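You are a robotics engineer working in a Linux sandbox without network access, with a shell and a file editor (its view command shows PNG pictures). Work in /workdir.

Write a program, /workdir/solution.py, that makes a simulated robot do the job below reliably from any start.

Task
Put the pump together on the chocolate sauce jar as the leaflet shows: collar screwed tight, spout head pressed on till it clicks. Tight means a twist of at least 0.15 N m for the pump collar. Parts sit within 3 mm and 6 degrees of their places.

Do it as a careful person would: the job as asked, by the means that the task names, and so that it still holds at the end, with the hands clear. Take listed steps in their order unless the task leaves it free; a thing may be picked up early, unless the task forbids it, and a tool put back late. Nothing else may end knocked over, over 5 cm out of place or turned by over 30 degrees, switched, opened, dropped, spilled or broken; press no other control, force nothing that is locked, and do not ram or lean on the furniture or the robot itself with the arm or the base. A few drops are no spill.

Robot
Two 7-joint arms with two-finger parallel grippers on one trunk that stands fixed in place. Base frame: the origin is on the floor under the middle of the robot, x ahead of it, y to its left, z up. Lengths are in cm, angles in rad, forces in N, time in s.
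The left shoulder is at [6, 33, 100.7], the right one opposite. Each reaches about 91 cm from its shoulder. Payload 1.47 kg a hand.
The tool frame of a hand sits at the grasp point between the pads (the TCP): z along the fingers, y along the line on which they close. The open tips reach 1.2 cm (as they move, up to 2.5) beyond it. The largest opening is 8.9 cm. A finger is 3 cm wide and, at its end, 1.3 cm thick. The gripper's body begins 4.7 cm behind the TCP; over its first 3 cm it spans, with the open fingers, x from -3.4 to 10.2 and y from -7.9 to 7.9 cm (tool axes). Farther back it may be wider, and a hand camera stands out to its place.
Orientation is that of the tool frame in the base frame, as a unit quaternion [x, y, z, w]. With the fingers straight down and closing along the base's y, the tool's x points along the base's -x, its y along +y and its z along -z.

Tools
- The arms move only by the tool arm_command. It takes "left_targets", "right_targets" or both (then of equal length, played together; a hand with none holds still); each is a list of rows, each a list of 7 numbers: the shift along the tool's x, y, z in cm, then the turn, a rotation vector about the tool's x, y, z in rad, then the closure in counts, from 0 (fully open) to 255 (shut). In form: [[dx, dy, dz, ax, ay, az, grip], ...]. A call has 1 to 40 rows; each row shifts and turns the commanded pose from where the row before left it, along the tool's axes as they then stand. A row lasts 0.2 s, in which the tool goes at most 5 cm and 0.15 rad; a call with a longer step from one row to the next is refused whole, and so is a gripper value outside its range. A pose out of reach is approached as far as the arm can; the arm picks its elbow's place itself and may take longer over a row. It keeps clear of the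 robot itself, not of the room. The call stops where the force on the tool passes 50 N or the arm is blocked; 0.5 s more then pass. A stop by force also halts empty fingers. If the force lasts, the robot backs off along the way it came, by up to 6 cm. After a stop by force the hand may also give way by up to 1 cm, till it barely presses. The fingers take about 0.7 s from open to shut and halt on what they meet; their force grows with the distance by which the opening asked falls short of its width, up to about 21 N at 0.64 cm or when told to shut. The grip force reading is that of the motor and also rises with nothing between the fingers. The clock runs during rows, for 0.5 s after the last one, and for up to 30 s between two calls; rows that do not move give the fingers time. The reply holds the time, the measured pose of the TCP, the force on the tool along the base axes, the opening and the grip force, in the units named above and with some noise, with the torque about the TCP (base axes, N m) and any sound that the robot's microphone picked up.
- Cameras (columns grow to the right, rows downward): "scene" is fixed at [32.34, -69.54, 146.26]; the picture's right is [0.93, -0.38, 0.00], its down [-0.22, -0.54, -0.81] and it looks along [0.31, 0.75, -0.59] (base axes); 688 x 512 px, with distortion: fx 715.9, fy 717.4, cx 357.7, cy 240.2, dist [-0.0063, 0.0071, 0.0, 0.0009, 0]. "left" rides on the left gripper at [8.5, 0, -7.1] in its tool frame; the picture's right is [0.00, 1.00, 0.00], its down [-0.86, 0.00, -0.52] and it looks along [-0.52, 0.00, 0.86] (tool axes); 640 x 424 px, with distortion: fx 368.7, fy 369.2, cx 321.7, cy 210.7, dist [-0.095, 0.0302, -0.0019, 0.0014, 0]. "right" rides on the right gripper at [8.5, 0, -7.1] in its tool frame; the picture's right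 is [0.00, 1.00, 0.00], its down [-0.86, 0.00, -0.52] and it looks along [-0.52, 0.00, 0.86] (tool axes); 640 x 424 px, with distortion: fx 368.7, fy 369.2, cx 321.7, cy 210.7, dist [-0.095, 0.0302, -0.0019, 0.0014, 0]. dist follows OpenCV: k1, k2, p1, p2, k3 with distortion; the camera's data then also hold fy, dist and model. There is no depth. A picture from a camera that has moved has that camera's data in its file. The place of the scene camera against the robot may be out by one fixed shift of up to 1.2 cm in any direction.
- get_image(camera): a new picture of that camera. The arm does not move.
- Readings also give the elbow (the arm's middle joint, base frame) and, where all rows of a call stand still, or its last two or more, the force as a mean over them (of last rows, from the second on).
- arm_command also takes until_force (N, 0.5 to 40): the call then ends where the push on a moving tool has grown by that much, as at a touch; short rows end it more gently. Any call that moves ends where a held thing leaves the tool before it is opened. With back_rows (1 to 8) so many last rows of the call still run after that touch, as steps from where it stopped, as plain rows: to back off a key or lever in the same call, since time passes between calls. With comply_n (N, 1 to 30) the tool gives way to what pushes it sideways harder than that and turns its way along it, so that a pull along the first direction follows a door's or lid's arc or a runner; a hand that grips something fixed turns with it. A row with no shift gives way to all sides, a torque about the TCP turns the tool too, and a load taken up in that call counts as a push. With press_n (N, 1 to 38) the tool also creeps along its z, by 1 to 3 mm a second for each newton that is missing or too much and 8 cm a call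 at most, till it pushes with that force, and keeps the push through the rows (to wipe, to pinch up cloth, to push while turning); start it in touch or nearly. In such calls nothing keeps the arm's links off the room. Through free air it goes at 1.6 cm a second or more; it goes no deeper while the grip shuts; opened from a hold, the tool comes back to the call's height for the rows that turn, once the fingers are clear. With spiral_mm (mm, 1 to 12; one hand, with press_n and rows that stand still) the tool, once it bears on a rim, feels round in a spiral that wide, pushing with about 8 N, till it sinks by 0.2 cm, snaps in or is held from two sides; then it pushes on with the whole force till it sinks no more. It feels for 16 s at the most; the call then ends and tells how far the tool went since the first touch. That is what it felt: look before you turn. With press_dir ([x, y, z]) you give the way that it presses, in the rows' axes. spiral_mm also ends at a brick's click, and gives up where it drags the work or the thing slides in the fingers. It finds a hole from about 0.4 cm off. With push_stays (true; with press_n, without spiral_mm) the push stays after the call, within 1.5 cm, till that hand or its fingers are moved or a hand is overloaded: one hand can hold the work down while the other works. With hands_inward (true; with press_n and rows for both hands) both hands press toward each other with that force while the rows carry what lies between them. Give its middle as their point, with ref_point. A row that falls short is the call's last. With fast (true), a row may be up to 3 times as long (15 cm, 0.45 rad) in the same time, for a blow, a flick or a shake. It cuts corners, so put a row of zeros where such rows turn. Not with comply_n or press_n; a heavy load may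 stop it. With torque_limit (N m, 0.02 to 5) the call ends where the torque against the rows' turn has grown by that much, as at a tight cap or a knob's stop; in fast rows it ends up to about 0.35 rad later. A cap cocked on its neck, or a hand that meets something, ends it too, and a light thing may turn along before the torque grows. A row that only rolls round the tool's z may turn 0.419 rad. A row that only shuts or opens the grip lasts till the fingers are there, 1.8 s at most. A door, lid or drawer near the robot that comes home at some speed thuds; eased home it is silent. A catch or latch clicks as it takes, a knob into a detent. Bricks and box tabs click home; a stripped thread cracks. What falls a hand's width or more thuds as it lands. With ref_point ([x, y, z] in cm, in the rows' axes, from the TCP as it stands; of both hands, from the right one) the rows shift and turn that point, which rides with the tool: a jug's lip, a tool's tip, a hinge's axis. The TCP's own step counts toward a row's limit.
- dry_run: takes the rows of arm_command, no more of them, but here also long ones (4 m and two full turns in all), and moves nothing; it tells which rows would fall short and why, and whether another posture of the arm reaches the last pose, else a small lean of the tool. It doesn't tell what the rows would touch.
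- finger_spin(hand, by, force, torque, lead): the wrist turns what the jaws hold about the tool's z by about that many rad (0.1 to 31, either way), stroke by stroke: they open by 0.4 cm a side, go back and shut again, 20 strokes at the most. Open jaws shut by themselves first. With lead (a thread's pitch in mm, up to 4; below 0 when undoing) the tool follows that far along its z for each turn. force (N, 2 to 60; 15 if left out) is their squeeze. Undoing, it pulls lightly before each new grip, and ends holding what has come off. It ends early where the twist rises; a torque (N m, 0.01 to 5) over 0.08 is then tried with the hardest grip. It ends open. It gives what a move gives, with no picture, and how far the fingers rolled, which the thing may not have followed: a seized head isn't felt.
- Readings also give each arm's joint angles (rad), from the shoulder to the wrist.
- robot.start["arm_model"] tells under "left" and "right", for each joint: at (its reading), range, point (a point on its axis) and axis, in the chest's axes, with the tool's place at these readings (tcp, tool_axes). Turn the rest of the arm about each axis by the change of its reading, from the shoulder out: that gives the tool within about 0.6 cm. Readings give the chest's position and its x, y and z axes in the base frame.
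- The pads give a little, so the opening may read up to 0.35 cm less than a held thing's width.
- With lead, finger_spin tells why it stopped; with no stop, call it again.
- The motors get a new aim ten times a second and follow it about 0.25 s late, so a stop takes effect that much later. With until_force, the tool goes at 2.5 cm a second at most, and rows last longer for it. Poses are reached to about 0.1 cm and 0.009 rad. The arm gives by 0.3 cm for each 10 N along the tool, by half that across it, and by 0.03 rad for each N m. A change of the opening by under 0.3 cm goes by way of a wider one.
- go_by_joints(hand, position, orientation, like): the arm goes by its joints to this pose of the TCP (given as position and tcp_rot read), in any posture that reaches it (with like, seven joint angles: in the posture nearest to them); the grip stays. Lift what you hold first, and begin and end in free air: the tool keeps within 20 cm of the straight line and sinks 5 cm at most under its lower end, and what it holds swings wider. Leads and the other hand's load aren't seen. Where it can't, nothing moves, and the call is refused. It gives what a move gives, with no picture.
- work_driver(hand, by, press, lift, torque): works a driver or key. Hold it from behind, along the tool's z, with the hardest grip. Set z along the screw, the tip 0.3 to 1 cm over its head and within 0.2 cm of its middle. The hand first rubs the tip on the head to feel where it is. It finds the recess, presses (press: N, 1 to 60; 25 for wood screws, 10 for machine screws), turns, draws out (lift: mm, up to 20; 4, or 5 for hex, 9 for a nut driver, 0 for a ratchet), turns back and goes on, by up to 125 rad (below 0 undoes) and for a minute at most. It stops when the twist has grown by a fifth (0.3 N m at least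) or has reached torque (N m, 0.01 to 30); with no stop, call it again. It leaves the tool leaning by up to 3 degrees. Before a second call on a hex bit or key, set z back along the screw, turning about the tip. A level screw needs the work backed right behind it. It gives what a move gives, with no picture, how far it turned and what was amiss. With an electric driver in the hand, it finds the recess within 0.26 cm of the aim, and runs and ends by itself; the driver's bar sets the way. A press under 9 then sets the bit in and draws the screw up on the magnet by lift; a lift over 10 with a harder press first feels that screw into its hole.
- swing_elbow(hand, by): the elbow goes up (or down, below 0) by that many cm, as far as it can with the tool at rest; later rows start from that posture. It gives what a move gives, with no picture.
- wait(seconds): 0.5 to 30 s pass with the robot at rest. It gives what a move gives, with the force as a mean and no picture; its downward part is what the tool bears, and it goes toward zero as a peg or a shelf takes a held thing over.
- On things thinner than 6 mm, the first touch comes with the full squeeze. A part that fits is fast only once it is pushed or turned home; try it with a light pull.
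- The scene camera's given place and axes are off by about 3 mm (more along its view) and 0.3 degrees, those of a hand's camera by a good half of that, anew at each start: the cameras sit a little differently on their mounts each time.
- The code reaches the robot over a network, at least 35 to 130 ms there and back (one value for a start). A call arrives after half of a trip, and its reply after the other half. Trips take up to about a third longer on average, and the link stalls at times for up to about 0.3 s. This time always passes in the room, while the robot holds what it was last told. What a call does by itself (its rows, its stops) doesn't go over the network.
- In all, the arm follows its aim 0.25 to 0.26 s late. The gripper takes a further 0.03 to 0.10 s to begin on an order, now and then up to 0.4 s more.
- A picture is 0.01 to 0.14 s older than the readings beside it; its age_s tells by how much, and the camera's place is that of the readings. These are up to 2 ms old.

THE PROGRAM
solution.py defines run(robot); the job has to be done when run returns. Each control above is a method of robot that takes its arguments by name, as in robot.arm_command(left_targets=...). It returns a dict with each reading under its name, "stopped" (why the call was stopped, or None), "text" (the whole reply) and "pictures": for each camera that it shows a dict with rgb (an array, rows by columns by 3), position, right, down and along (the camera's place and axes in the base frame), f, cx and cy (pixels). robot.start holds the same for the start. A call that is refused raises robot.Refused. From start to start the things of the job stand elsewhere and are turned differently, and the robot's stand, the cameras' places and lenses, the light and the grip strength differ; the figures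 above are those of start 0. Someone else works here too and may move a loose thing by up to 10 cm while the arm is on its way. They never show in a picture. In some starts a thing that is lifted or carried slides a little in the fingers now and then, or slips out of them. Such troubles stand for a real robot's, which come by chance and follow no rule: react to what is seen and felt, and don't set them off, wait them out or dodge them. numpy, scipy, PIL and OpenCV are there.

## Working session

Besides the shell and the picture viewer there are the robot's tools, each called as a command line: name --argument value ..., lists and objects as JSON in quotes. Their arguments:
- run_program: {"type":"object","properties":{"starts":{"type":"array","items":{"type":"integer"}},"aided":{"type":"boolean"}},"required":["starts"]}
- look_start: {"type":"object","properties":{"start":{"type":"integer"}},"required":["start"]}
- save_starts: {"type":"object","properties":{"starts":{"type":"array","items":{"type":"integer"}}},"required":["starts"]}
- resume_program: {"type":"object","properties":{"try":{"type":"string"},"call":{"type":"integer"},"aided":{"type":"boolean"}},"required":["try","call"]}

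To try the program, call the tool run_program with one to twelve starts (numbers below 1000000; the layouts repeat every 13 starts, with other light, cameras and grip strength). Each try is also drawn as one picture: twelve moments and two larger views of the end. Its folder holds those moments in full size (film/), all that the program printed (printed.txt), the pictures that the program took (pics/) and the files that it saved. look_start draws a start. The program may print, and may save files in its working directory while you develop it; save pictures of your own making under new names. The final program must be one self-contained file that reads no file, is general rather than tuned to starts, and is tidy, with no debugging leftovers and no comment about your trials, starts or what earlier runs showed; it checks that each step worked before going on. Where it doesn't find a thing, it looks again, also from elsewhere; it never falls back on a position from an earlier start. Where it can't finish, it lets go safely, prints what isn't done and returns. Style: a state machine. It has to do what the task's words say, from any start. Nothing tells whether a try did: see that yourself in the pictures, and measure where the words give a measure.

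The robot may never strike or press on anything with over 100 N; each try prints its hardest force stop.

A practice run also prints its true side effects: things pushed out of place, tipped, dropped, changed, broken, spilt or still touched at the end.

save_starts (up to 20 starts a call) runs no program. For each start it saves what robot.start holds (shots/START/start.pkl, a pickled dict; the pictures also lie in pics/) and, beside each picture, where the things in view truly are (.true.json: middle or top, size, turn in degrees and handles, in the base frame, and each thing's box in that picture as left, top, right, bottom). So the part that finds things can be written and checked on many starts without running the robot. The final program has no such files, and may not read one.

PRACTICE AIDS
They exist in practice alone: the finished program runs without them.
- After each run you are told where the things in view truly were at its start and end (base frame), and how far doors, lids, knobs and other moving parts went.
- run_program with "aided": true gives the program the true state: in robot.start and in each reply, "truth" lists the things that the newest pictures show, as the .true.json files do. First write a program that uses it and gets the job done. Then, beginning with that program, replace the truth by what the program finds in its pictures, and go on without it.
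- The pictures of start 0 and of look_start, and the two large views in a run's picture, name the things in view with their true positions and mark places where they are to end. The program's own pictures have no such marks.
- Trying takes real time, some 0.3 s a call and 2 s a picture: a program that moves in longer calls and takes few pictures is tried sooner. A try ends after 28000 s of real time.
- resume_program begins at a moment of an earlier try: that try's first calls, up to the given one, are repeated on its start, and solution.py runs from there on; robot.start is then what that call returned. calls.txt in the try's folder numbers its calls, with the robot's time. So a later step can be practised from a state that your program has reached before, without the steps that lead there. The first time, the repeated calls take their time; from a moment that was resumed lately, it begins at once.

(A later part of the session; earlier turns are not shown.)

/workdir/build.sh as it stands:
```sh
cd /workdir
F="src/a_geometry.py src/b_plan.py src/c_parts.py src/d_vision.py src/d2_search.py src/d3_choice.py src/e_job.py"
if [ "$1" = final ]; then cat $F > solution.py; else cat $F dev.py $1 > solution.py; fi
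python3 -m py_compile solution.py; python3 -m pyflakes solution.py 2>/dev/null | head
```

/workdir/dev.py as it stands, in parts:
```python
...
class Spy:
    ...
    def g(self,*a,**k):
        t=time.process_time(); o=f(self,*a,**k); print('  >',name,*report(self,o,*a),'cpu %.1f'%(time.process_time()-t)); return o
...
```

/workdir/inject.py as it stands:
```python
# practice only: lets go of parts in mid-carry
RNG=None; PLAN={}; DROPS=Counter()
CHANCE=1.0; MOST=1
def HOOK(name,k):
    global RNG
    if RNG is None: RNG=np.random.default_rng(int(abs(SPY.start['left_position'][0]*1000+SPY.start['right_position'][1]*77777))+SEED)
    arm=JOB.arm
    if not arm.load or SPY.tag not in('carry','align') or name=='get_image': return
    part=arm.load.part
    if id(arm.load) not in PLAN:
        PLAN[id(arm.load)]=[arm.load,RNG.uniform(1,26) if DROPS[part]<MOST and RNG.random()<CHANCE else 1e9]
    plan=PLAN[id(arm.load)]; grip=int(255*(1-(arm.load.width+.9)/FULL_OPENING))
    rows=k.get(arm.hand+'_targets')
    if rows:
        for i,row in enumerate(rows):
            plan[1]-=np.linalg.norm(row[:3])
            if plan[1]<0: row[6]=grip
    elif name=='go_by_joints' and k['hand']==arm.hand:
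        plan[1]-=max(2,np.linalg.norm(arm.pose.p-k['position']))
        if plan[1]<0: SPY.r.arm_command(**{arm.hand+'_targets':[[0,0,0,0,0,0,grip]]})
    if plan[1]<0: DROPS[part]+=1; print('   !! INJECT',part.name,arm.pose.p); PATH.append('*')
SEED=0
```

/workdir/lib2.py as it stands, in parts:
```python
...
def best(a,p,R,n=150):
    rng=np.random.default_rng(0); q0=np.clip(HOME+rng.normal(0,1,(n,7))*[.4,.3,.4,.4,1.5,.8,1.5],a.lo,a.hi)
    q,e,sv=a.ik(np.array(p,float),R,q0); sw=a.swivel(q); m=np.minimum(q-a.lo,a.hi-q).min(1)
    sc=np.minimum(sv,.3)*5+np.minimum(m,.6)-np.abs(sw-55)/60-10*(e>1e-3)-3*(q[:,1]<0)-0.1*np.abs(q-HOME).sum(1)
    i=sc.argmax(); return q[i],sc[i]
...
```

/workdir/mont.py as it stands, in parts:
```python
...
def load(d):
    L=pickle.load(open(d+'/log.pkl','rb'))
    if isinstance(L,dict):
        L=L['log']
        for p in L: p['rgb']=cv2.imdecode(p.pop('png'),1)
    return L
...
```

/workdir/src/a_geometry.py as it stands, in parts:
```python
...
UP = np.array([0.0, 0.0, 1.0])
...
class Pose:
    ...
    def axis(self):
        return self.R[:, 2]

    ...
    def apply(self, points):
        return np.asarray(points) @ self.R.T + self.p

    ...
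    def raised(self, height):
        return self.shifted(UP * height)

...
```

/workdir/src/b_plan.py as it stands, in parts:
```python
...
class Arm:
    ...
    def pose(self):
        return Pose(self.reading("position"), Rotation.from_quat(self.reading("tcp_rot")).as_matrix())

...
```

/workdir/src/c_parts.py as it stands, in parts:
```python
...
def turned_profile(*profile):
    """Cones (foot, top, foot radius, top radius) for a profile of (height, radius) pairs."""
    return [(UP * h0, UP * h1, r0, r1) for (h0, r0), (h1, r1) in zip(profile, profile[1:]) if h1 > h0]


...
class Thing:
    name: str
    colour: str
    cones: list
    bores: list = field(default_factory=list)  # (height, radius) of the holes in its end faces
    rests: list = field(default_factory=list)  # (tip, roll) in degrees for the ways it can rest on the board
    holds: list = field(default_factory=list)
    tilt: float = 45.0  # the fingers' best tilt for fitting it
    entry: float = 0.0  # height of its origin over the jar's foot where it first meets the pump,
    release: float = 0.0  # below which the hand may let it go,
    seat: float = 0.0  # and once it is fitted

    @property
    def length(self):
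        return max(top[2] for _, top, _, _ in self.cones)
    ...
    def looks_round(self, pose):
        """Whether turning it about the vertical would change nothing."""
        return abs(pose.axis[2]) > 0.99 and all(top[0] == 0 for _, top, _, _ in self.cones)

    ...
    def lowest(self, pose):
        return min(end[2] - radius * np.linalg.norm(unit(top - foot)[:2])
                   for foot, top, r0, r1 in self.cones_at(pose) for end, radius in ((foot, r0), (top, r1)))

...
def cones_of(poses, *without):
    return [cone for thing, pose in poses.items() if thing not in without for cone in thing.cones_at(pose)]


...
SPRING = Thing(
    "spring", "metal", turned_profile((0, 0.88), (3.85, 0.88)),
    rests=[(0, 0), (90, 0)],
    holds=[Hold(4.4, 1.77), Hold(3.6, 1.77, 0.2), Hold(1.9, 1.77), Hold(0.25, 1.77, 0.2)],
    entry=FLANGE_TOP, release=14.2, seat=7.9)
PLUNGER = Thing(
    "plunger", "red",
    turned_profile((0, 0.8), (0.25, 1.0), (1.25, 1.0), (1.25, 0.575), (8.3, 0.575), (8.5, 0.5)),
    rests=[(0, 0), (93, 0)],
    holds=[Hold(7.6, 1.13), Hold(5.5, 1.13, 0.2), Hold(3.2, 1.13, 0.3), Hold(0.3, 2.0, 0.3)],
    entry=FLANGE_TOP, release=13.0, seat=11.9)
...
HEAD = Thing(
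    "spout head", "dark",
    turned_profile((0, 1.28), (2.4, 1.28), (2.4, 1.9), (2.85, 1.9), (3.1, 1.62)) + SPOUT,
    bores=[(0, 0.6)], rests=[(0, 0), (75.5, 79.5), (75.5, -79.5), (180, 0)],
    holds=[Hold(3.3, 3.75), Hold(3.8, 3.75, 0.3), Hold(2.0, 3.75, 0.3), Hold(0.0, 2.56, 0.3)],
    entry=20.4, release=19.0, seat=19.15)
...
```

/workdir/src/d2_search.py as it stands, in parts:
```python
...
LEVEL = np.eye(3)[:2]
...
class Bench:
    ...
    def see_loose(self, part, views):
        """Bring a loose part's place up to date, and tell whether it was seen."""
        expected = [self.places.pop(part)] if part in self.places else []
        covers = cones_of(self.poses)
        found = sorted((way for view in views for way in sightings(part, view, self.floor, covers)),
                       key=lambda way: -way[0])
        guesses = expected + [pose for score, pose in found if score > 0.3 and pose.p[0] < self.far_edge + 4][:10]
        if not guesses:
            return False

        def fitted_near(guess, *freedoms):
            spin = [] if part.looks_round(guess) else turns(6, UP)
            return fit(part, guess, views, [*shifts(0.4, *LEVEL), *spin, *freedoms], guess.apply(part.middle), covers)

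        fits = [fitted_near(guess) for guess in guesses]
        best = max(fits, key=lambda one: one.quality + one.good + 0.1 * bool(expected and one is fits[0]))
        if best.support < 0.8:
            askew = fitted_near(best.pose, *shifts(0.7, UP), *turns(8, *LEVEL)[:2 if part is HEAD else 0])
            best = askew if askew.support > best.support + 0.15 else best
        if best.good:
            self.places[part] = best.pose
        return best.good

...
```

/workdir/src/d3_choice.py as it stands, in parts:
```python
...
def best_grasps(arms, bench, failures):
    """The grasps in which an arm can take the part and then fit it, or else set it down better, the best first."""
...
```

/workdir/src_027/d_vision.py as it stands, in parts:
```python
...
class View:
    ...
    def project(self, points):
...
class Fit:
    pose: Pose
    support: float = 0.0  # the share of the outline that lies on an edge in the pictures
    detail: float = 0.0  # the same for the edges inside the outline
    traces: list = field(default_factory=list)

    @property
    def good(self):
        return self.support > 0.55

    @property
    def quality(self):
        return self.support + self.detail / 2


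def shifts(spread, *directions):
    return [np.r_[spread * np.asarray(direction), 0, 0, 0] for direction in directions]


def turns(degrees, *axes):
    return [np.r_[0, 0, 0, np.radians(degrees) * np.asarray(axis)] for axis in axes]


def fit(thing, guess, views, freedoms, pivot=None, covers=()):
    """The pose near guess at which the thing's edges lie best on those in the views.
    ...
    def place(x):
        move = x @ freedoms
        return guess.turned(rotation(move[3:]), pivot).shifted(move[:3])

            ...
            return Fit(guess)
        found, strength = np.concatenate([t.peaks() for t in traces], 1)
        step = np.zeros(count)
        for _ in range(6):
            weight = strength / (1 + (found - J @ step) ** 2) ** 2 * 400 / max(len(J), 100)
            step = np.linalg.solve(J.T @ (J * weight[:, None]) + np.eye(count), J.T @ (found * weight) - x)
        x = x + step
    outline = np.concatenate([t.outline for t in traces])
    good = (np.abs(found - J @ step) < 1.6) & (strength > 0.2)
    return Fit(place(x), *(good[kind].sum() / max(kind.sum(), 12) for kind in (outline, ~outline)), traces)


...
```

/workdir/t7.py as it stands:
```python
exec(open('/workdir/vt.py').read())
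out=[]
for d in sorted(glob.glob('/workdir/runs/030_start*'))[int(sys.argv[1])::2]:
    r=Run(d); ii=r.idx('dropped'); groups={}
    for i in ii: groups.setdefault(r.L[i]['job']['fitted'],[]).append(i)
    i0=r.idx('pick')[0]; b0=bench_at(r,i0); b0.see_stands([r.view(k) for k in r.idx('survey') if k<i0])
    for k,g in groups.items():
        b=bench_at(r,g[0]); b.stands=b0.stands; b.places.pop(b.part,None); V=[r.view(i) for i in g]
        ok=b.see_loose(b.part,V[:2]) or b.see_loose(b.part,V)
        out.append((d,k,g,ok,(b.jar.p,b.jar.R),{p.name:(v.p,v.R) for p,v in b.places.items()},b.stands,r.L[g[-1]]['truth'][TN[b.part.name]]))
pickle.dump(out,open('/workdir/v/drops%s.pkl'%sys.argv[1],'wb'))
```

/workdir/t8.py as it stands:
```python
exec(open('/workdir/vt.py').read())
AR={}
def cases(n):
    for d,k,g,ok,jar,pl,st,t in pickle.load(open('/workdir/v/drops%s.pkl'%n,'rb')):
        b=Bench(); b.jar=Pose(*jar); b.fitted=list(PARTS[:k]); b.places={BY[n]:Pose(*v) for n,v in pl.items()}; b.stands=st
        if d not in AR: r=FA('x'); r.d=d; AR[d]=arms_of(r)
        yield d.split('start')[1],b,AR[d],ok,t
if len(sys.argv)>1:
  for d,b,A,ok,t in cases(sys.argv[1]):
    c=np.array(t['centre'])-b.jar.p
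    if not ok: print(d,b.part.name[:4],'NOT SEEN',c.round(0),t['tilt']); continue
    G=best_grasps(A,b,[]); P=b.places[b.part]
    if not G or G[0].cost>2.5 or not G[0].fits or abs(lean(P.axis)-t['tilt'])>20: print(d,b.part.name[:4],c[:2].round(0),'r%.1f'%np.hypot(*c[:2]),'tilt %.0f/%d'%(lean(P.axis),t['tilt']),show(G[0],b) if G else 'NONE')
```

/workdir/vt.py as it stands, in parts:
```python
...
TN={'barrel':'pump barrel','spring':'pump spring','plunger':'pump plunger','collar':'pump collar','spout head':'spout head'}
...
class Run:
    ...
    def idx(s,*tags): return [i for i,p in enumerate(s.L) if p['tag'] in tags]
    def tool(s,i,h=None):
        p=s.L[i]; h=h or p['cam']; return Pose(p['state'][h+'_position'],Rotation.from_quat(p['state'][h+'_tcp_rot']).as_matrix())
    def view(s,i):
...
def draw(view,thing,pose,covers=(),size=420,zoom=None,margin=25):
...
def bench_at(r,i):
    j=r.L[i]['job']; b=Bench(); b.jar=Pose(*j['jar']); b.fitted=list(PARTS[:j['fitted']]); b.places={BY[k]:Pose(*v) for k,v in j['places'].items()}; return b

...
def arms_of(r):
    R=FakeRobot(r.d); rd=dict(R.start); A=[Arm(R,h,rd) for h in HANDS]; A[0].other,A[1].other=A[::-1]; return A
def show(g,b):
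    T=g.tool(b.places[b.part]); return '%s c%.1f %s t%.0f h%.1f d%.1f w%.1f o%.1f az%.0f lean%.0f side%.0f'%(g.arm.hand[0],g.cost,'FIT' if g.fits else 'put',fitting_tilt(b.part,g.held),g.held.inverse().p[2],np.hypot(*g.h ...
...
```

```bash
cd /workdir && grep "STATE\|  >\|!!" runs/031_start2/trace.txt | grep -v "see_jar\|see_label" | awk '/INJECT spout/,0' | cut -c1-140 | head -16; echo; grep -A14 "STATE PICK plunger" runs/031_start9/trace.txt | grep -B6 -A3 "STATE BACK_OFF" | cut -c1-250 | head -30;  grep -B3 "STATE BACK_OFF" runs/031_start9/trace.txt | cut -c1-250 | sed -n 11,22p; grep -A4 INJECT runs/031_start12/trace.txt | cut -c1-200
```

```text
   !! INJECT spout head [60.1   4.74 82.66]
STATE BACK_OFF spout head call 620
STATE CHECK spout head call 623
  > see_on_pump spout head None  cpu 8.1
STATE SURVEY spout head call 630
  > see_loose spout head True [64.22 11.79 77.94] ERR [0.09 0.01 0.09] tilt 180/180 yaw 146/-34 cpu 5.2
STATE PICK spout head call 638
  > grasps 102 cpu 7.5
  >   l c5.2 put t-120 h-0.7 d1.1 w2.6 o2.2 az-34 lean60 side0
  > see_loose spout head True [64.15 11.72 77.94] ERR [ 0.02 -0.07  0.09] tilt 180/180 yaw 146/-34 cpu 2.5
STATE CARRY spout head call 652
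STATE PUT_DOWN spout head call 652
STATE SURVEY spout head call 663
  > see_loose spout head False   cpu 1.3
  > see_loose spout head False   cpu 2.8
  > see_loose spout head False   cpu 3.9

  #286 pic 31 left pick
  > see_loose plunger True [64.14  3.07 75.5 ] ERR [ 0.11  0.21 -0.32] tilt 93/93 yaw 34/-144 cpu 1.0
  #287 t=457.6 arm_c l 2  [57.76 -1.14 83.47] az 213.7 tilt 32.9 F [-0.2, 0.1, -0.1] M [0.01, 0.03, -0.05] w 3.35 0.0
  #288 t=461.0 arm_c l 6 {'until_force': 5} [57.79 -1.18 77.67] az 213.7 tilt 32.9 F [-0.2, 0.3, 0.7] M [-0.01, 0.01, 0.02] w 3.35 0.3 stopped in row 6 (left hand): the force on the tool changed by as much as was asked
  #289 t=462.2 arm_c l 1  [57.78 -1.19 77.7 ] az 213.7 tilt 33.0 F [0.2, -0.1, 1.8] M [0.07, -0.02, -0.01] w 1.15 21.1
  #290 t=463.8 arm_c l 5  [57.78 -1.06 82.29] az 213.8 tilt 32.9 F [1.0, 0.3, -0.1] M [0.0, 0.01, 0.02] w 0.0 17.1
STATE BACK_OFF plunger call 290
  #291 t=464.8 arm_c l 1  [57.77 -1.08 82.28] az 213.7 tilt 32.9 F [-0.4, 0.0, 0.4] M [-0.02, -0.01, 0.0] w 1.99 0.1
  #292 t=467.9 arm_c l 2 {'until_force': 15} [57.79 -1.07 88.26] az 213.8 tilt 32.9 F [-0.5, -1.0, 0.1] M [0.0, 0.0, -0.02] w 1.99 0.0
--
  #259 t=409.8 go_by l 0  [65.35  4.06 97.63] az -32.2 tilt 47.5 F [0.2, 1.1, 0.0] M [0.01, 0.03, 0.0] w 1.17 21.3 q [-0.5   0.48  0.96  2.04 -0.32  0.05  0.09]
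   !! INJECT plunger [65.35  4.06 97.63]
  #260 t=412.0 go_by l 0  [65.94  2.86 99.49] az -32.1 tilt 44.8 F [-0.9, -0.5, 0.3] M [0.03, -0.02, 0.04] w 2.12 0.0 q [-0.47  0.48  0.96  1.93 -0.61  0.19  0.32]
STATE BACK_OFF plunger call 260
--
  #288 t=461.0 arm_c l 6 {'until_force': 5} [57.79 -1.18 77.67] az 213.7 tilt 32.9 F [-0.2, 0.3, 0.7] M [-0.01, 0.01, 0.02] w 3.35 0.3 stopped in row 6 (left hand): the force on the tool changed by as much as was asked
  #289 t=462.2 arm_c l 1  [57.78 -1.19 77.7 ] az 213.7 tilt 33.0 F [0.2, -0.1, 1.8] M [0.07, -0.02, -0.01] w 1.15 21.1
  #290 t=463.8 arm_c l 5  [57.78 -1.06 82.29] az 213.8 tilt 32.9 F [1.0, 0.3, -0.1] M [0.0, 0.01, 0.02] w 0.0 17.1
STATE BACK_OFF plunger call 290
--
STATE CARRY collar call 378
   !! INJECT collar [ 55.12 -12.16  82.6 ]
   !! INJECT barrel [58.21  2.82 82.23]
  #70 t=106.2 arm_c l 23  [ 70.12   2.16 102.17] az -28.4 tilt 89.9 F [1.4, 0.6, -0.5] M [0.01, 0.01, 0.01] w 3.63 0.2 heard: thud
STATE BACK_OFF barrel call 70
  #71 t=107.1 arm_c l 1  [ 70.15   2.25 102.26] az -28.3 tilt 89.9 F [0.7, -0.6, 0.3] M [-0.01, 0.01, -0.04] w 5.64 0.0
  #72 t=108.0 arm_c l 1 {'until_force': 15} [ 70.15   2.33 102.79] az -28.4 tilt 89.8 F [0.6, -0.2, 0.1] M [0.02, 0.01, 0.01] w 5.64 0.1
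```

```bash
cd /workdir && for s in 5 9; do grep "STATE PICK\|see_loose plunger" runs/031_start$s/trace.txt | cut -c1-120 | uniq | head -18; done; cat > t11.py <<'E'
exec(open('/workdir/vt.py').read())
r=Run('/workdir/runs/031_start2'); ims=[]
def crop(i,name,z=4):
    v=r.view(i); c=v.project(np.array(r.L[i]['truth'][name]['centre'])); print(i,r.L[i]['truth'][name]['centre'],r.L[i]['truth'][name]['tilt'],r.L[i]['truth'][name]['yaw'])
    return cv2.warpAffine(v.rgb,np.array([[z,0,200-z*c[0]],[0,z,200-z*c[1]]]),(400,400),flags=cv2.INTER_CUBIC)
ii=[i for i in r.idx('survey') if r.L[i]['call']>663][:6]
for i in ii:
    if 'spout head' in r.L[i]['seen']: ims.append(crop(i,'spout head',3))
ims=ims[:4]
i=[i for i in r.idx('pick') if r.L[i]['call']>214][0]; b=bench_at(r,i); v=r.view(i); P=b.places[SPRING]
f=fit(SPRING,P,[v],[*shifts(.4,*LEVEL),*turns(6,UP)],P.apply(SPRING.middle)); g=fit(SPRING,f.pose,[v],[*shifts(.4,*LEVEL),*turns(6,UP),*shifts(.7,UP)],P.apply(SPRING.middle))
print(f.support,g.support,f.pose.p,g.pose.p,f.pose.apply(UP*2)-r.L[i]['truth']['pump spring']['centre'])
ims+=[draw(v,SPRING,f.pose,size=400),draw(v,SPRING,g.pose,size=400)]
while len(ims)%3: ims.append(ims[0]*0)
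cv2.imwrite('v/a.png',np.vstack([np.hstack(ims[i:i+3]) for i in range(0,len(ims),3)])[...,::-1])
E
python3 t11.py
```

```text
  > see_loose plunger True [62.65  9.85 74.88] ERR [ 0.15 -0.15  0.13] tilt 0/0 yaw 0/-180 cpu 1.1
STATE PICK barrel call 62
  > see_loose plunger True [62.55  9.95 74.8 ] ERR [ 0.05 -0.05  0.05] tilt 0/0 yaw 0/-180 cpu 1.1
STATE PICK barrel call 107
STATE PICK spring call 174
STATE PICK spring call 186
  > see_loose plunger True [62.56  9.98 74.8 ] ERR [ 0.06 -0.02  0.05] tilt 0/0 yaw 0/-180 cpu 1.5
STATE PICK spring call 208
STATE PICK plunger call 265
  > see_loose plunger True [62.59  9.97 76.13] ERR [ 0.09 -0.03  1.38] tilt 0/0 yaw 0/-180 cpu 0.7
STATE PICK plunger call 275
  > see_loose plunger True [62.6   9.98 76.13] ERR [ 0.1  -0.02  1.38] tilt 0/0 yaw 0/-180 cpu 0.5
  > see_loose plunger True [64.28  6.58 74.8 ] ERR [ 0.08 -0.02  0.05] tilt 0/0 yaw 0/168 cpu 1.2
STATE PICK plunger call 306
  > see_loose plunger True [64.19  6.6  74.8 ] ERR [-0.01 -0.    0.05] tilt 0/0 yaw 0/168 cpu 0.4
STATE PICK collar call 339
STATE PICK collar call 367
STATE PICK spout head call 514
  > see_loose plunger True [62.57  9.97 74.78] ERR [ 0.07 -0.03  0.03] tilt 0/0 yaw 0/-180 cpu 1.2
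STATE PICK barrel call 63
  > see_loose plunger True [62.39  9.96 74.79] ERR [-0.11 -0.04  0.04] tilt 0/0 yaw 0/-180 cpu 1.1
STATE PICK barrel call 103
STATE PICK spring call 154
  > see_loose plunger True [62.38 10.02 74.79] ERR [-0.12  0.02  0.04] tilt 0/0 yaw 0/-180 cpu 1.4
STATE PICK spring call 195
STATE PICK plunger call 238
  > see_loose plunger True [62.55  9.98 76.32] ERR [ 0.05 -0.02  1.57] tilt 0/0 yaw 0/-180 cpu 0.6
STATE PICK plunger call 248
  > see_loose plunger True [62.56  9.99 76.32] ERR [ 0.06 -0.01  1.57] tilt 0/0 yaw 0/-180 cpu 0.5
  > see_loose plunger True [63.85  2.93 75.85] ERR [-0.16  0.04  0.03] tilt 93/93 yaw 34/-144 cpu 0.9
STATE PICK plunger call 282
  > see_loose plunger True [64.14  3.07 75.5 ] ERR [ 0.11  0.21 -0.32] tilt 93/93 yaw 34/-144 cpu 1.0
  > see_loose plunger True [63.01  2.3  75.85] ERR [-0.15 -0.    0.03] tilt 93/93 yaw 33/-145 cpu 0.7
STATE PICK plunger call 317
  > see_loose plunger True [62.91  2.26 75.85] ERR [-0.27 -0.02  0.03] tilt 93/93 yaw 32/-145 cpu 1.0
STATE PICK collar call 357
80 [64.7, -6.9, 78.5] 75 -60.0
81 [64.7, -6.9, 78.5] 75 -60.0
82 [64.7, -6.9, 78.5] 75 -60.0
83 [64.7, -6.9, 78.5] 75 -60.0
84 [64.7, -6.9, 78.5] 75 -60.0
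85 [64.7, -6.9, 78.5] 75 -60.0
0.55 0.7142857142857143 [72.18 13.97 75.72] [72.04 13.5  74.94] [0.07 0.11 0.02]
```

View /workdir/v/a.png

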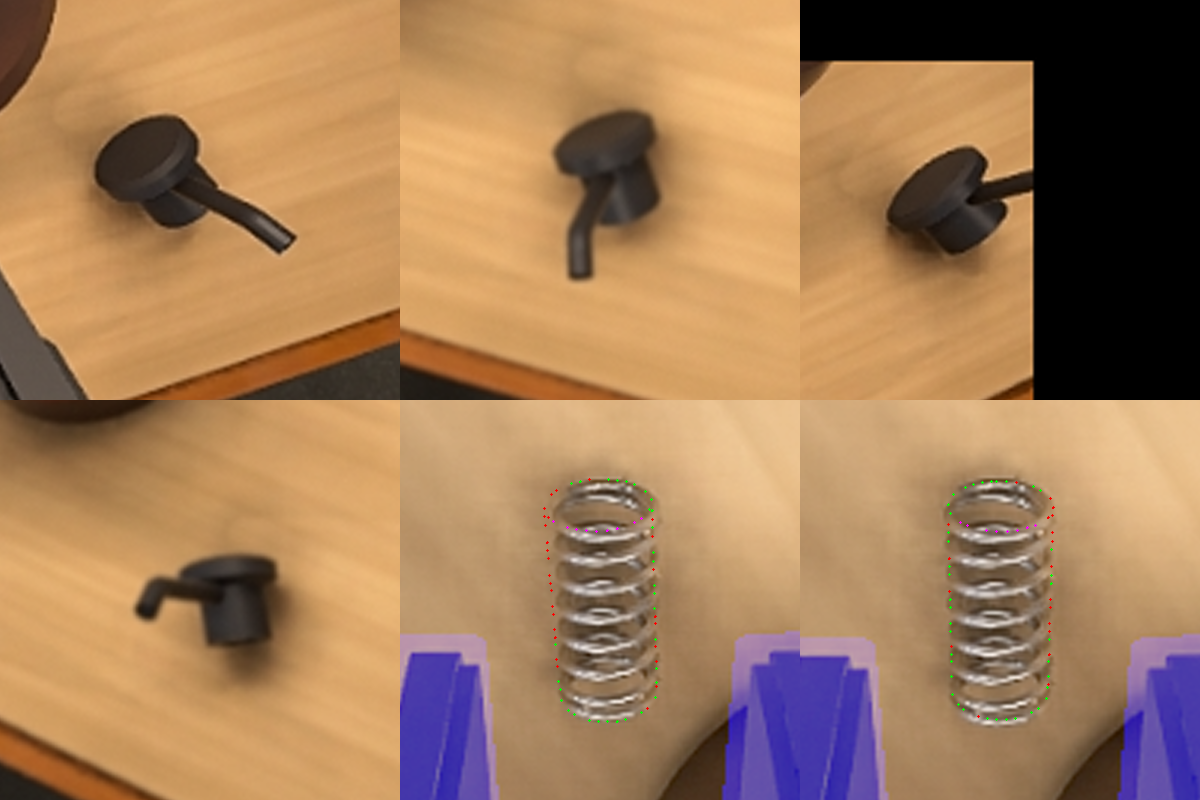

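```bash
cd /workdir && cat > t12.py <<'E'
exec(open('/workdir/vt.py').read())
D={}
for d in sorted(glob.glob('/workdir/runs/03[01]_start*'))[int(sys.argv[1])::2]:
  r=Run(d); cnt=Counter()
  for i in r.idx('pick','survey','dropped'):
    L=r.L[i]
    if not L['job']['jar'] or not L['job']['mount']['left'].any(): continue
    b=bench_at(r,i)
    for part in (SPRING,PLUNGER):
      n=TN[part.name]
      if n not in L['seen'] or part not in b.places: continue
      t=L['truth'][n]
      if t['centre'][2]>79.5: continue
      near=np.linalg.norm(r.tool(i).p-t['centre'])<12; key=(part.name,near,t['tilt']>45)
      cnt[key]+=1
      if cnt[key]>3: continue
      v=r.view(i); P=b.places[part]; P=P.raised(b.floor-part.lowest(P))
      if np.linalg.norm(P.apply(part.middle)-t['centre'])>1.5: continue
      o=[]
      for rad in (.88,.85,.82):
        th=replace(SPRING,cones=turned_profile((0,rad),(3.85,rad))) if part is SPRING else part
        f=fit(th,P,[v],[*shifts(.4,*LEVEL),*(turns(6,UP) if key[2] else [])],P.apply(part.middle),cones_of(b.poses,part)); o+=[f.support,np.linalg.norm((f.pose.apply(part.middle)-t['centre'])[:2])]
      if f.traces and len(f.traces[0].points)>20: D.setdefault(key,[]).append(o+[d[-10:],i])
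pickle.dump(D,open('/tmp/D%s'%sys.argv[1],'wb'))
E
export OMP_NUM_THREADS=1; python3 t12.py 0 & python3 t12.py 1; wait; python3 - <<'E'
import pickle,numpy as np
np.set_printoptions(precision=2,suppress=True,linewidth=200)
A,B=[pickle.load(open('/tmp/D%d'%k,'rb')) for k in (0,1)]
for k in sorted({*A,*B}):
    L=A.get(k,[])+B.get(k,[]); a=np.array([l[:6] for l in L]); print(k,len(a),'supp min/10/50',*[np.percentile(a[:,j],[0,10,50]) for j in (0,2,4)],'err50/90',*[np.percentile(a[:,j],[50,90]) for j in (1,3,5)],L[a[:,2].argmin()][6:])
E
```

```text
('plunger', np.False_, False) 41 supp min/10/50 [0.51 0.72 0.91] [0.51 0.72 0.91] [0.51 0.72 0.91] err50/90 [0.1  0.25] [0.1  0.25] [0.1  0.25] ['030_start7', 8]
('plunger', np.False_, True) 17 supp min/10/50 [0.75 0.82 0.97] [0.75 0.82 0.97] [0.75 0.82 0.97] err50/90 [0.12 0.21] [0.12 0.21] [0.12 0.21] ['030_start1', 27]
('plunger', np.True_, False) 29 supp min/10/50 [0.69 0.73 0.84] [0.69 0.73 0.84] [0.69 0.73 0.84] err50/90 [0.08 0.13] [0.08 0.13] [0.08 0.13] ['30_start10', 18]
('plunger', np.True_, True) 3 supp min/10/50 [0.72 0.74 0.79] [0.72 0.74 0.79] [0.72 0.74 0.79] err50/90 [0.28 0.3 ] [0.28 0.3 ] [0.28 0.3 ] ['030_start1', 28]
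('spring', np.False_, False) 30 supp min/10/50 [0.64 0.88 0.97] [0.61 0.87 0.96] [0.61 0.79 0.94] err50/90 [0.11 0.16] [0.11 0.18] [0.12 0.19] ['030_start9', 8]
('spring', np.False_, True) 18 supp min/10/50 [0.54 0.61 0.77] [0.55 0.63 0.76] [0.49 0.66 0.82] err50/90 [0.1  0.21] [0.08 0.19] [0.08 0.23] ['030_start8', 18]
('spring', np.True_, False) 19 supp min/10/50 [0.9  0.97 1.  ] [0.85 0.87 0.95] [0.7  0.78 0.85] err50/90 [0.07 0.14] [0.09 0.13] [0.1  0.17] ['030_start3', 13]
('spring', np.True_, True) 6 supp min/10/50 [0.45 0.5  0.61] [0.46 0.62 0.78] [0.5  0.64 0.79] err50/90 [0.06 0.12] [0.08 0.11] [0.07 0.11] ['030_start1', 28]
```

```bash
cd /workdir && python3 - <<'E'
def rep(a,b):
    global s
    assert s.count(a)==1,(s.count(a),a)
    s=s.replace(a,b)
s=open('src/c_parts.py').read()
rep("turned_profile((0, 0.88), (3.85, 0.88)),\n    rests=[(0, 0), (90, 0)],","turned_profile((0, 0.87), (3.85, 0.87)),\n    rests=[(0, 0), (90, 0)], least_support=0.42,")
rep("    holds: list = field","    least_support: float = 0.55  # the share of its outline that must show for it to count as seen\n    holds: list = field")
rep("(75.5, -79.5), (180, 0)]","(75.5, -79.5), (75.5, 180), (180, 0)]")
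open('src/c_parts.py','w').write(s)
s=open('src/d_vision.py').read()
rep('''    traces: list = field(default_factory=list)

    @property
    def good(self):
        return self.support > 0.55
''','''    good: bool = False
    traces: list = field(default_factory=list)
''')
rep('''    good = (np.abs(found - J @ step) < 1.6) & (strength > 0.2)
    return Fit(place(x), *(good[kind].sum() / max(kind.sum(), 12) for kind in (outline, ~outline)), traces)''',
'''    on_edge = (np.abs(found - J @ step) < 1.6) & (strength > 0.2)
    support, detail = (on_edge[kind].sum() / max(kind.sum(), 12) for kind in (outline, ~outline))
    return Fit(place(x), support, detail, support > thing.least_support, traces)''')
open('src/d_vision.py','w').write(s)
s=open('src/d2_search.py').read()
rep('''            spin = [] if part.looks_round(guess) else turns(6, UP)
''','''            spin = [] if part.looks_round(guess) else turns(6, UP)
            if part is HEAD and abs(guess.axis[2]) < 0.5 and not freedoms:
                spin += turns(25 if guess.R[2, 0] > 0.5 else 2, guess.axis)
''')
rep('''        if best.support < 0.8:
''','''        if not best.good and len(views) > 1:
''')
rep('''            best = askew if askew.support > best.support + 0.15 else best
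''','''            best = askew if askew.support > 0.7 else best
''')
open('src/d2_search.py','w').write(s)
E
cat > t11.py <<'E'
exec(open('/workdir/vt.py').read())
r=Run('/workdir/runs/031_start2'); ims=[]
ii=[i for i in r.idx('survey') if r.L[i]['call']>663][:6]
for g in (ii[:2],ii[2:4],ii[4:6],ii[:4]):
    b=bench_at(r,g[0]); b.places={}; V=[r.view(i) for i in g]; t=time.process_time(); ok=b.see_loose(HEAD,V); print(ok,time.process_time()-t,ok and (b.places[HEAD].apply([2.2,0,1.55]),b.places[HEAD].R[:,0]))
    if ok: ims.append(draw(V[1],HEAD,b.places[HEAD],size=300)); G=best_grasps(arms_of(r),b,[]); print(show(G[0],b))
cv2.imwrite('v/a.png',np.hstack(ims)[...,::-1])
E
python3 t11.py; export OMP_NUM_THREADS=1; (python3 t7.py 0; python3 t8.py 0) > /tmp/o0 2>&1 & (python3 t7.py 1; python3 t8.py 1) > /tmp/o1 2>&1; wait; cat /tmp/o0 /tmp/o1 | grep "NOT\|NONE\|rror"
```

```text
False 1.5846222080000003 False
True 1.7812218149999994 (array([64.94, -6.95, 78.5 ]), array([-0.37,  0.06,  0.93]))
r c1.9 FIT t90 h2.4 d1.5 w3.8 o2.2 az36 lean17 side-4
True 1.9124261760000003 (array([64.88, -6.94, 78.52]), array([-0.35,  0.08,  0.93]))
r c2.0 FIT t90 h2.4 d1.5 w3.8 o2.2 az36 lean15 side-4
True 4.7253206259999985 (array([64.91, -6.94, 78.5 ]), array([-0.37,  0.06,  0.93]))
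r c2.0 FIT t90 h2.4 d1.5 w3.8 o2.2 az36 lean17 side-4
1 plun [-11.   7.] r12.7 tilt 93/93 NONE
3 spri NOT SEEN [ 0. -1. 14.] 56
5 spri [-3.  6.] r6.9 tilt 90/90 NONE
8 spri [-5. 12.] r13.1 tilt 90/90 NONE
8 spou NOT SEEN [-7. -3.  1.] 76
12 spri [-4. -6.] r6.7 tilt 0/0 NONE
2 spri [-2.  9.] r9.6 tilt 90/90 NONE
2 plun NOT SEEN [-0.  0.  6.] 0
2 spou NOT SEEN [-18.   7.   0.] 75
4 spou NOT SEEN [ -3. -14.   3.] 76
9 plun [-6.  2.] r6.5 tilt 93/93 NONE
```

```bash
cd /workdir && sed -i 's/^SEED=0/SEED=1/; s/CHANCE=1.0/CHANCE=0.8/' inject.py && bash build.sh inject.py
```

```text
(no output)
```

run_program --starts '[1,3,4,6,7,8,10,11,13,23]' --aided true

```text
start 1: the program ran to its end; ended at 571 s after 253 calls; force stops 0; side effects: none; picture: runs/032_start1/film.png
truly, at the start (base frame, cm): pump barrel middle [69.2, 30.6, 76.3], turned -115.0 degrees; pump spring middle [68.4, 19.3, 76.8], turned -32.0 degrees; pump plunger middle [67.5, 15.0, 79.0], turned -90.0 degrees; pump collar middle [61.6, 12.2, 76.2], turned -50.0 degrees; spout head middle [65.7, -25.6, 76.3], turned -11.0 degrees
truly, at the end (base frame, cm): pump barrel middle [96.8, 31.7, 76.3], turned 170.0 degrees; pump spring middle [68.4, 19.3, 76.8], turned -31.0 degrees; pump plunger middle [67.5, 15.0, 79.0], turned -90.0 degrees; pump collar middle [61.6, 12.2, 76.2], turned -50.0 degrees; spout head middle [65.7, -25.6, 76.3], turned -11.0 degrees
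sur bac sur cal PICK0 car * bac che sur PICK0 mak sur PICK0 mak sur PICK0 mak sur PICK0 mak sur PICK0 mak sur PICK0 mak sur PICK0 mak sur PICK0 mak sur PICK0 mak sur PICK0 mak sur PICK0 mak sur PICK0 mak sur Not fitted: barrel, spring, plunger, collar, spout head. At the barrel, could not find the jar and the parts.

start 3: the program ran to its end; ended at 851 s after 503 calls; force stops 0; side effects: none; picture: runs/032_start3/film.png
truly, at the start (base frame, cm): pump barrel middle [67.8, 27.6, 76.3], turned 44.0 degrees; pump spring middle [55.1, 10.4, 76.8], turned 111.0 degrees; pump plunger middle [62.5, 15.0, 79.0], turned -90.0 degrees; pump collar middle [56.9, -2.2, 76.2], turned 125.0 degrees; spout head middle [63.0, -25.1, 76.3], turned -132.0 degrees; chocolate sauce jar middle [69.5, 1.0, 81.7], turned -90.0 degrees
truly, at the end (base frame, cm): pump plunger middle [69.7, 1.4, 90.9], turned -115.0 degrees; pump collar middle [69.8, 1.3, 88.8], turned 141.0 degrees; spout head middle [67.5, 1.5, 95.5], turned -95.0 degrees
sur cal PICK0 . PICK1 car * bac che sur PICK1 . PICK2 . PICK3 . scr che PICK4 sur PICK4 car * bac che sur PICK4 . aim aim

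start 4: the program ran to its end; ended at 1012 s after 595 calls; force stops 0; side effects: none; picture: runs/032_start4/film.png
truly, at the start (base frame, cm): pump barrel middle [57.0, -4.8, 76.3], turned -168.0 degrees; pump spring middle [74.1, 10.5, 76.8], turned 99.0 degrees; pump plunger middle [62.5, 15.0, 79.0], turned -90.0 degrees; pump collar middle [68.7, -18.8, 76.2], turned 135.0 degrees; spout head middle [71.7, -30.8, 76.3], turned -92.0 degrees; chocolate sauce jar middle [69.5, 1.0, 81.7], turned -90.0 degrees
truly, at the end (base frame, cm): pump plunger middle [69.5, 1.0, 90.9], turned -129.0 degrees; pump collar middle [69.5, 1.0, 88.8], turned 148.0 degrees; spout head middle [67.3, 1.2, 95.4], turned -98.0 degrees
sur cal PICK0 car * bac che sur PICK0 . PICK1 car * bac che sur bac che bac che sur PICK1 car ali bac car ali bac car ali bac car ali bac car ali bac car ali bac car ali bac car ali bac . PICK2 . PICK3 car * bac che sur PICK3 . scr che PICK4 . aim aim

start 6: the program ran to its end; ended at 1371 s after 752 calls; force stops 0; side effects: none; picture: runs/032_start6/film.png
truly, at the start (base frame, cm): pump barrel middle [63.3, 46.8, 76.3], turned -58.0 degrees; pump spring middle [74.8, 36.9, 76.8], turned -3.0 degrees; pump plunger middle [62.5, 30.0, 79.0], turned -90.0 degrees; pump collar middle [77.8, 1.4, 76.2], turned 52.0 degrees; spout head middle [69.8, -7.9, 76.3], turned 90.0 degrees
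truly, at the end (base frame, cm): pump plunger middle [69.5, 16.2, 90.9], turned -70.0 degrees; pump collar middle [69.5, 16.2, 88.8], turned 14.0 degrees; spout head middle [67.3, 16.4, 95.5], turned -96.0 degrees
sur cal PICK0 car * bac che sur PICK0 car ali ins car ali ins car ali ins put sur PICK0 . PICK1 car * bac che sur PICK1 . PICK2 car * bac che sur PICK2 mak sur PICK2 car put sur PICK2 . PICK3 . scr che PICK4 car * bac che sur PICK4 . aim aim

start 7: the program ran to its end; ended at 1519 s after 851 calls; force stops 0; side effects: pump head on the floor; picture: runs/032_start7/film.png
truly, at the start (base frame, cm): pump barrel middle [68.3, 34.4, 76.3], turned 148.0 degrees; pump spring middle [58.2, 18.8, 76.8], turned 135.0 degrees; pump plunger middle [62.5, 25.0, 79.0], turned -90.0 degrees; pump collar middle [81.3, -7.3, 76.2], turned -165.0 degrees; spout head middle [56.0, 8.8, 76.3], turned -92.0 degrees
truly, at the end (base frame, cm): pump plunger middle [69.9, 11.3, 90.9], turned -113.0 degrees; pump collar middle [69.9, 11.2, 88.8], turned -145.0 degrees; spout head middle [54.3, 58.0, 1.5], turned -66.0 degrees
sur cal PICK0 . PICK1 PICK1 car * bac che sur PICK1 mak sur PICK1 mak sur PICK1 . PICK2 . PICK3 . scr che PICK4 car ali * bac che sur che sur PICK4 sur che sur che sur che sur che sur che sur che sur che sur che sur PICK4 sur che sur che sur che sur Not fitted: spout head. At the spout head, could not find the jar and the parts.

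start 8: the program ran to its end; ended at 1031 s after 665 calls; force stops 0; side effects: pump collar on the floor; picture: runs/032_start8/film.png
truly, at the start (base frame, cm): pump barrel middle [63.7, -1.2, 76.3], turned -151.0 degrees; pump spring middle [61.6, 15.1, 76.8], turned 160.0 degrees; pump plunger middle [67.5, 15.0, 79.0], turned -90.0 degrees; pump collar middle [73.0, -9.8, 76.2], turned 88.0 degrees; spout head middle [63.7, -12.3, 76.3], turned 102.0 degrees
truly, at the end (base frame, cm): pump barrel middle [74.5, 1.0, 83.6], turned 120.0 degrees; pump plunger middle [74.4, 1.0, 90.9], turned -117.0 degrees; pump collar middle [10.1, -24.6, 1.5], turned -23.0 degrees; spout head middle [62.1, -12.8, 76.3], turned 95.0 degrees
sur cal PICK0 car * bac che sur PICK0 . PICK1 car * bac che sur PICK1 . PICK2 car ali * bac che PICK3 car * bac che sur che sur che sur che sur che sur che sur che sur che sur che sur che sur che sur che sur che sur che sur che Not fitted: collar, spout head. At the collar, could not see it in its place.

start 10: the program ran to its end; ended at 1089 s after 654 calls; force stops 0; side effects: none; picture: runs/032_start10/film.png
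truly, at the start (base frame, cm): pump barrel middle [73.6, 21.2, 76.3], turned -123.0 degrees; pump spring middle [60.7, 15.0, 76.8], turned -13.0 degrees; pump plunger middle [62.5, 10.0, 79.0], turned -90.0 degrees; pump collar middle [59.0, -19.0, 76.2], turned 139.0 degrees; spout head middle [69.2, -34.0, 76.3], turned 96.0 degrees
truly, at the end (base frame, cm): pump plunger middle [69.2, -3.8, 90.9], turned 0.0 degrees; pump collar middle [69.2, -3.8, 88.8], turned -152.0 degrees; spout head middle [67.0, -3.7, 95.4], turned -93.0 degrees
sur cal PICK0 car * bac che sur PICK0 . PICK1 car * bac che sur PICK1 . PICK2 bac che sur PICK2 car * bac che sur PICK2 . PICK3 car ali * bac che sur PICK3 car put sur PICK3 PICK3 bac che sur PICK3 . scr che PICK4 . aim

start 11: the program ran to its end; ended at 1000 s after 592 calls; force stops 0; side effects: none; picture: runs/032_start11/film.png
truly, at the start (base frame, cm): pump barrel middle [57.4, -3.8, 76.3], turned -180.0 degrees; pump spring middle [67.2, 25.9, 76.8], turned -35.0 degrees; pump plunger middle [62.5, 10.0, 79.0], turned -90.0 degrees; pump collar middle [73.3, -19.0, 76.2], turned -118.0 degrees; spout head middle [56.2, -21.4, 76.3], turned 51.0 degrees; chocolate sauce jar middle [69.5, -4.0, 81.7], turned -90.0 degrees
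truly, at the end (base frame, cm): pump plunger middle [70.2, -4.0, 90.9], turned -65.0 degrees; pump collar middle [70.1, -4.0, 88.8], turned -117.0 degrees; spout head middle [68.0, -3.8, 95.5], turned -96.0 degrees
sur cal PICK0 car * bac che sur PICK0 . PICK1 car * bac che sur PICK1 . PICK2 car * bac che sur PICK2 . PICK3 . scr che PICK4 sur PICK4 car * bac che sur PICK4 . aim

start 13: the program ran to its end; ended at 1760 s after 813 calls; force stops 0; side effects: none; picture: runs/032_start13/film.png
truly, at the start (base frame, cm): pump barrel middle [67.7, -9.6, 76.3], turned 143.0 degrees; pump spring middle [55.9, 9.7, 76.8], turned -17.0 degrees; pump plunger middle [62.5, 20.0, 79.0], turned -90.0 degrees; pump collar middle [73.6, -24.6, 76.2], turned -16.0 degrees; spout head middle [56.0, 3.3, 76.3], turned -75.0 degrees; chocolate sauce jar middle [69.5, 6.0, 81.7], turned -90.0 degrees
truly, at the end (base frame, cm): pump plunger middle [69.0, 6.0, 90.9], turned -168.0 degrees; pump collar middle [69.0, 6.1, 88.8], turned -5.0 degrees; spout head middle [68.3, 7.4, 96.6], turned -152.0 degrees
sur cal PICK0 car * bac che sur PICK0 . PICK1 car * bac che sur PICK1 . PICK2 . PICK3 . scr che PICK4 car ali * bac che sur PICK4 car put sur PICK4 . sur che sur che sur che sur che sur che sur che sur che sur che sur che sur che sur che sur che sur Not fitted: spout head. At the spout head, could not find the jar and the parts.

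start 23: the program ran to its end; ended at 1482 s after 785 calls; force stops 0; side effects: none; picture: runs/032_start23/film.png
truly, at the start (base frame, cm): pump barrel middle [73.6, 21.2, 76.3], turned -123.0 degrees; pump spring middle [60.7, 15.0, 76.8], turned -13.0 degrees; pump plunger middle [62.5, 10.0, 79.0], turned -90.0 degrees; pump collar middle [59.0, -19.0, 76.2], turned 139.0 degrees; spout head middle [69.2, -34.0, 76.3], turned 96.0 degrees
truly, at the end (base frame, cm): pump plunger middle [70.0, -3.5, 90.9], turned -126.0 degrees; pump collar middle [70.0, -3.5, 88.8], turned 64.0 degrees; spout head middle [67.8, -3.2, 95.5], turned -97.0 degrees
sur cal PICK0 car * bac che sur PICK0 . PICK1 car * bac che sur PICK1 . PICK2 car * bac che sur PICK2 mak sur PICK2 mak sur PICK2 mak sur PICK2 mak sur PICK2 mak sur PICK2 mak sur PICK2 car put sur PICK2 . PICK3 bac che sur PICK3 car * bac che sur PICK3 sur PICK3 car put sur PICK3 . scr che PICK4 bac che sur PICK4 . aim aim
```

```bash
cd /workdir; for s in 1 4 10 23; do echo == $s; grep -B2 "STATE BACK_OFF" runs/032_start$s/trace.txt | grep -v "^--\|STATE" | grep "refused\|stopped\|w 0.0 " | cut -c1-260 | head -7; done; echo; grep "STATE\|  >\|!!" runs/032_start13/trace.txt | grep -v "see_jar\|see_label" | awk '/INJECT spout/,0' | cut -c1-140 | head -30
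```

```text
== 1
   !! refused go_by_joints it found no way there; nothing moved
== 4
   !! refused go_by_joints it found no way there; nothing moved
   !! refused go_by_joints it found no way there; nothing moved
   !! refused go_by_joints it found no way there; nothing moved
   !! refused go_by_joints it found no way there; nothing moved
   !! refused go_by_joints it found no way there; nothing moved
   !! refused go_by_joints it found no way there; nothing moved
   !! refused go_by_joints it found no way there; nothing moved
== 10
  #235 t=369.6 arm_c l 5  [62.53 10.16 86.89] az 0.2 tilt 45.0 F [0.5, -0.9, -0.3] M [0.01, 0.02, 0.0] w 0.0 14.8
  #423 t=685.9 arm_c r 5  [ 62.   -21.88  82.33] az -31.0 tilt 30.0 F [-0.1, 0.7, -0.8] M [0.0, 0.0, -0.01] w 0.01 22.2 stopped in row 5 (right hand): the held thing left the tool
== 23
  #700 t=1317.3 arm_c r 5  [ 66.9  -34.    82.51] az 245.8 tilt 29.9 F [0.3, 0.9, -0.5] M [0.05, -0.02, 0.01] w 0.0 23.1

   !! INJECT spout head [ 66.    10.93 102.56]
STATE BACK_OFF spout head call 439
STATE CHECK spout head call 442
  > see_on_pump spout head None  cpu 8.3
STATE SURVEY spout head call 448
  > see_loose spout head True [69.56 17.7  77.9 ] ERR [-0.    0.02  0.05] tilt 180/180 yaw -122/59 cpu 5.3
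STATE PICK spout head call 458
  > grasps 26 cpu 6.5
  >   l c5.7 put t135 h-0.9 d0.9 w2.6 o2.2 az128 lean45 side0
  > see_loose spout head True [69.42 17.83 77.9 ] ERR [-0.09  0.13  0.05] tilt 180/180 yaw -120/59 cpu 5.1
STATE CARRY spout head call 470
STATE PUT_DOWN spout head call 470
STATE SURVEY spout head call 474
  > see_loose spout head True [59.39 -8.39 76.04] ERR [-0.01 -0.02  0.04] tilt 75/76 yaw 115/81 cpu 5.2
STATE PICK spout head call 491
  > grasps 13 cpu 2.4
  >   r c2.7 FIT t60 h0.5 d1.8 w2.6 o2.2 az28 lean16 side0
  > see_loose spout head True [59.32 -8.46 76.04] ERR [-0.08 -0.1   0.03] tilt 75/76 yaw 115/81 cpu 3.1
STATE CARRY spout head call 499
STATE ALIGN spout head call 505
  > see_in_hand change [ 0.01 -0.01 -0.  ] ERR [-0.03 -0.05 -0.08] tilt 0/0 yaw 156/157 cpu 0.5
  > see_rod_tip [-0.08 -0.04 20.22] cpu 0.2
STATE INSERT spout head call 510
  > lower True 19.75 (21.099999999999998, 20.099999999999998, 19.15) cpu 0.0
STATE PRESS spout head call 512
STATE CHECK spout head call 517
  > see_on_pump spout head None  cpu 8.4
STATE SURVEY spout head call 526
  > see_loose spout head False   cpu 0.0
  > see_loose spout head False   cpu 7.1
```

```bash
cd /workdir && grep "STATE\|  >\|!!\|INHAND" runs/032_start6/trace.txt | grep -v "see_jar\|see_label" | awk '/INJECT barrel/,/STATE PUT/' | grep -v "see_loose [csp]" | cut -c1-160 | head -34; echo;  grep "STATE MAKE\|  >\|!!" runs/032_start23/trace.txt | grep -v "see_jar\|see_label" | awk '/INJECT plunger/,/see_in_hand/' | grep -v "see_loose [cs]" | cut -c1-130 | head -40
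```

```text
   !! INJECT barrel [62.59 35.43 90.7 ]
STATE BACK_OFF barrel call 82
STATE CHECK barrel call 85
  > see_on_pump barrel None  cpu 0.4
STATE SURVEY barrel call 88
  #92 t=128.3 go_by l 0  [ 61.17  25.46 101.65] az -27.5 tilt 63.7 F [-0.3, -0.6, 0.5] M [0.02, 0.02, -0.03] w 8.86 0.0 q [-1.57  0.78  1.61  2.46 -0.36 -0.13 -
  > see_loose barrel True [72.61 40.16 76.03] ERR [-0.03  0.04  0.05] tilt 87/87 yaw -105/-73 cpu 2.1
STATE PICK barrel call 106
  > grasps 9 cpu 3.1
  >   l c4.0 FIT t105 h11.7 d1.7 w3.5 o2.2 az255 lean21 side-10
  > see_loose barrel True [72.57 40.08 76.03] ERR [-0.04 -0.05  0.05] tilt 87/87 yaw -105/-73 cpu 1.2
STATE CARRY barrel call 114
STATE ALIGN barrel call 124
  > see_in_hand change [ 0.01 -0.01 -0.02] ERR [-0.04  0.04  0.03] tilt 0/1 yaw -70/14 cpu 0.5
STATE INSERT barrel call 139
  > lower False 14.45 (14.6, np.float64(6.600000000000029), np.float64(5.800000000000029)) cpu 0.2
STATE CARRY barrel call 157
STATE ALIGN barrel call 158
  > see_in_hand change [-0.   -0.01 -0.  ] ERR [ 0.02  0.07 -0.01] tilt 0/0 yaw -70/15 cpu 0.4
STATE INSERT barrel call 163
  > lower False 14.61 (14.6, np.float64(6.600000000000029), np.float64(5.800000000000029)) cpu 0.2
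STATE CARRY barrel call 183
STATE ALIGN barrel call 184
  > see_in_hand change [ 0.01 -0.05 -0.02] ERR [-0.01  0.02 -0.01] tilt 0/1 yaw -70/14 cpu 0.3
STATE INSERT barrel call 189
  > lower False 14.29 (14.6, np.float64(6.500000000000029), np.float64(5.7000000000000295)) cpu 0.2
STATE PUT_DOWN barrel call 207

   !! INJECT plunger [62.54  9.88 86.89]
  > see_on_pump plunger None  cpu 0.3
  > see_loose plunger True [66.49  5.47 75.89] ERR [-0.06 -0.04  0.07] tilt 93/93 yaw 168/-24 cpu 0.6
  > grasps 10 cpu 1.6
  >   l c6.2 put t-120 h0.2 d2.0 w2.0 o2.2 az168 lean27 side-0
STATE MAKE_ROOM plunger call 258
  > see_loose plunger True [65.43  2.83 75.89] ERR [ 0.01 -0.07  0.07] tilt 93/93 yaw 170/171 cpu 0.9
  > grasps 0 cpu 1.2
STATE MAKE_ROOM plunger call 268
  > see_loose plunger True [67.1   2.85 76.18] ERR [-0.27  0.08  0.36] tilt 93/93 yaw 167/168 cpu 0.5
  > grasps 0 cpu 1.3
STATE MAKE_ROOM plunger call 281
  > see_loose plunger True [66.86  2.27 76.18] ERR [-0.1  -0.08  0.36] tilt 93/93 yaw -179/-179 cpu 0.8
  > grasps 0 cpu 0.9
STATE MAKE_ROOM plunger call 305
  > see_loose plunger True [66.11  2.34 76.18] ERR [-0.05  0.04  0.36] tilt 93/93 yaw 177/178 cpu 0.8
  > grasps 0 cpu 0.9
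STATE MAKE_ROOM plunger call 315
  > see_loose plunger True [65.41  1.09 75.89] ERR [-0.09 -0.12  0.07] tilt 93/93 yaw -154/-155 cpu 0.7
  > grasps 0 cpu 1.1
STATE MAKE_ROOM plunger call 330
  > see_loose plunger True [62.93  2.65 75.89] ERR [-0.07 -0.07  0.07] tilt 93/93 yaw -151/-150 cpu 1.2
  > grasps 4 cpu 1.3
  >   l c7.0 put t150 h-0.9 d1.7 w2.0 o1.1 az29 lean57 side0
  > see_loose plunger True [62.91  2.75 75.89] ERR [-0.09  0.03  0.07] tilt 93/93 yaw -151/-150 cpu 0.7
  > see_loose plunger True [60.41 25.03 75.89] ERR [ 0.04 -0.11  0.07] tilt 93/93 yaw 90/90 cpu 1.2
  > grasps 13 cpu 1.7
  >   l c1.7 FIT t60 h7.5 d2.4 w1.1 o2.2 az-90 lean33 side0
  > see_loose plunger True [60.55 24.87 75.89] ERR [ 0.14 -0.28  0.07] tilt 93/93 yaw 90/90 cpu 0.8
  > see_in_hand change [ 0.16 -0.08 -0.37] ERR [ 0.05 -0.02  0.06] tilt 1/1 yaw -30/139 cpu 0.2
```

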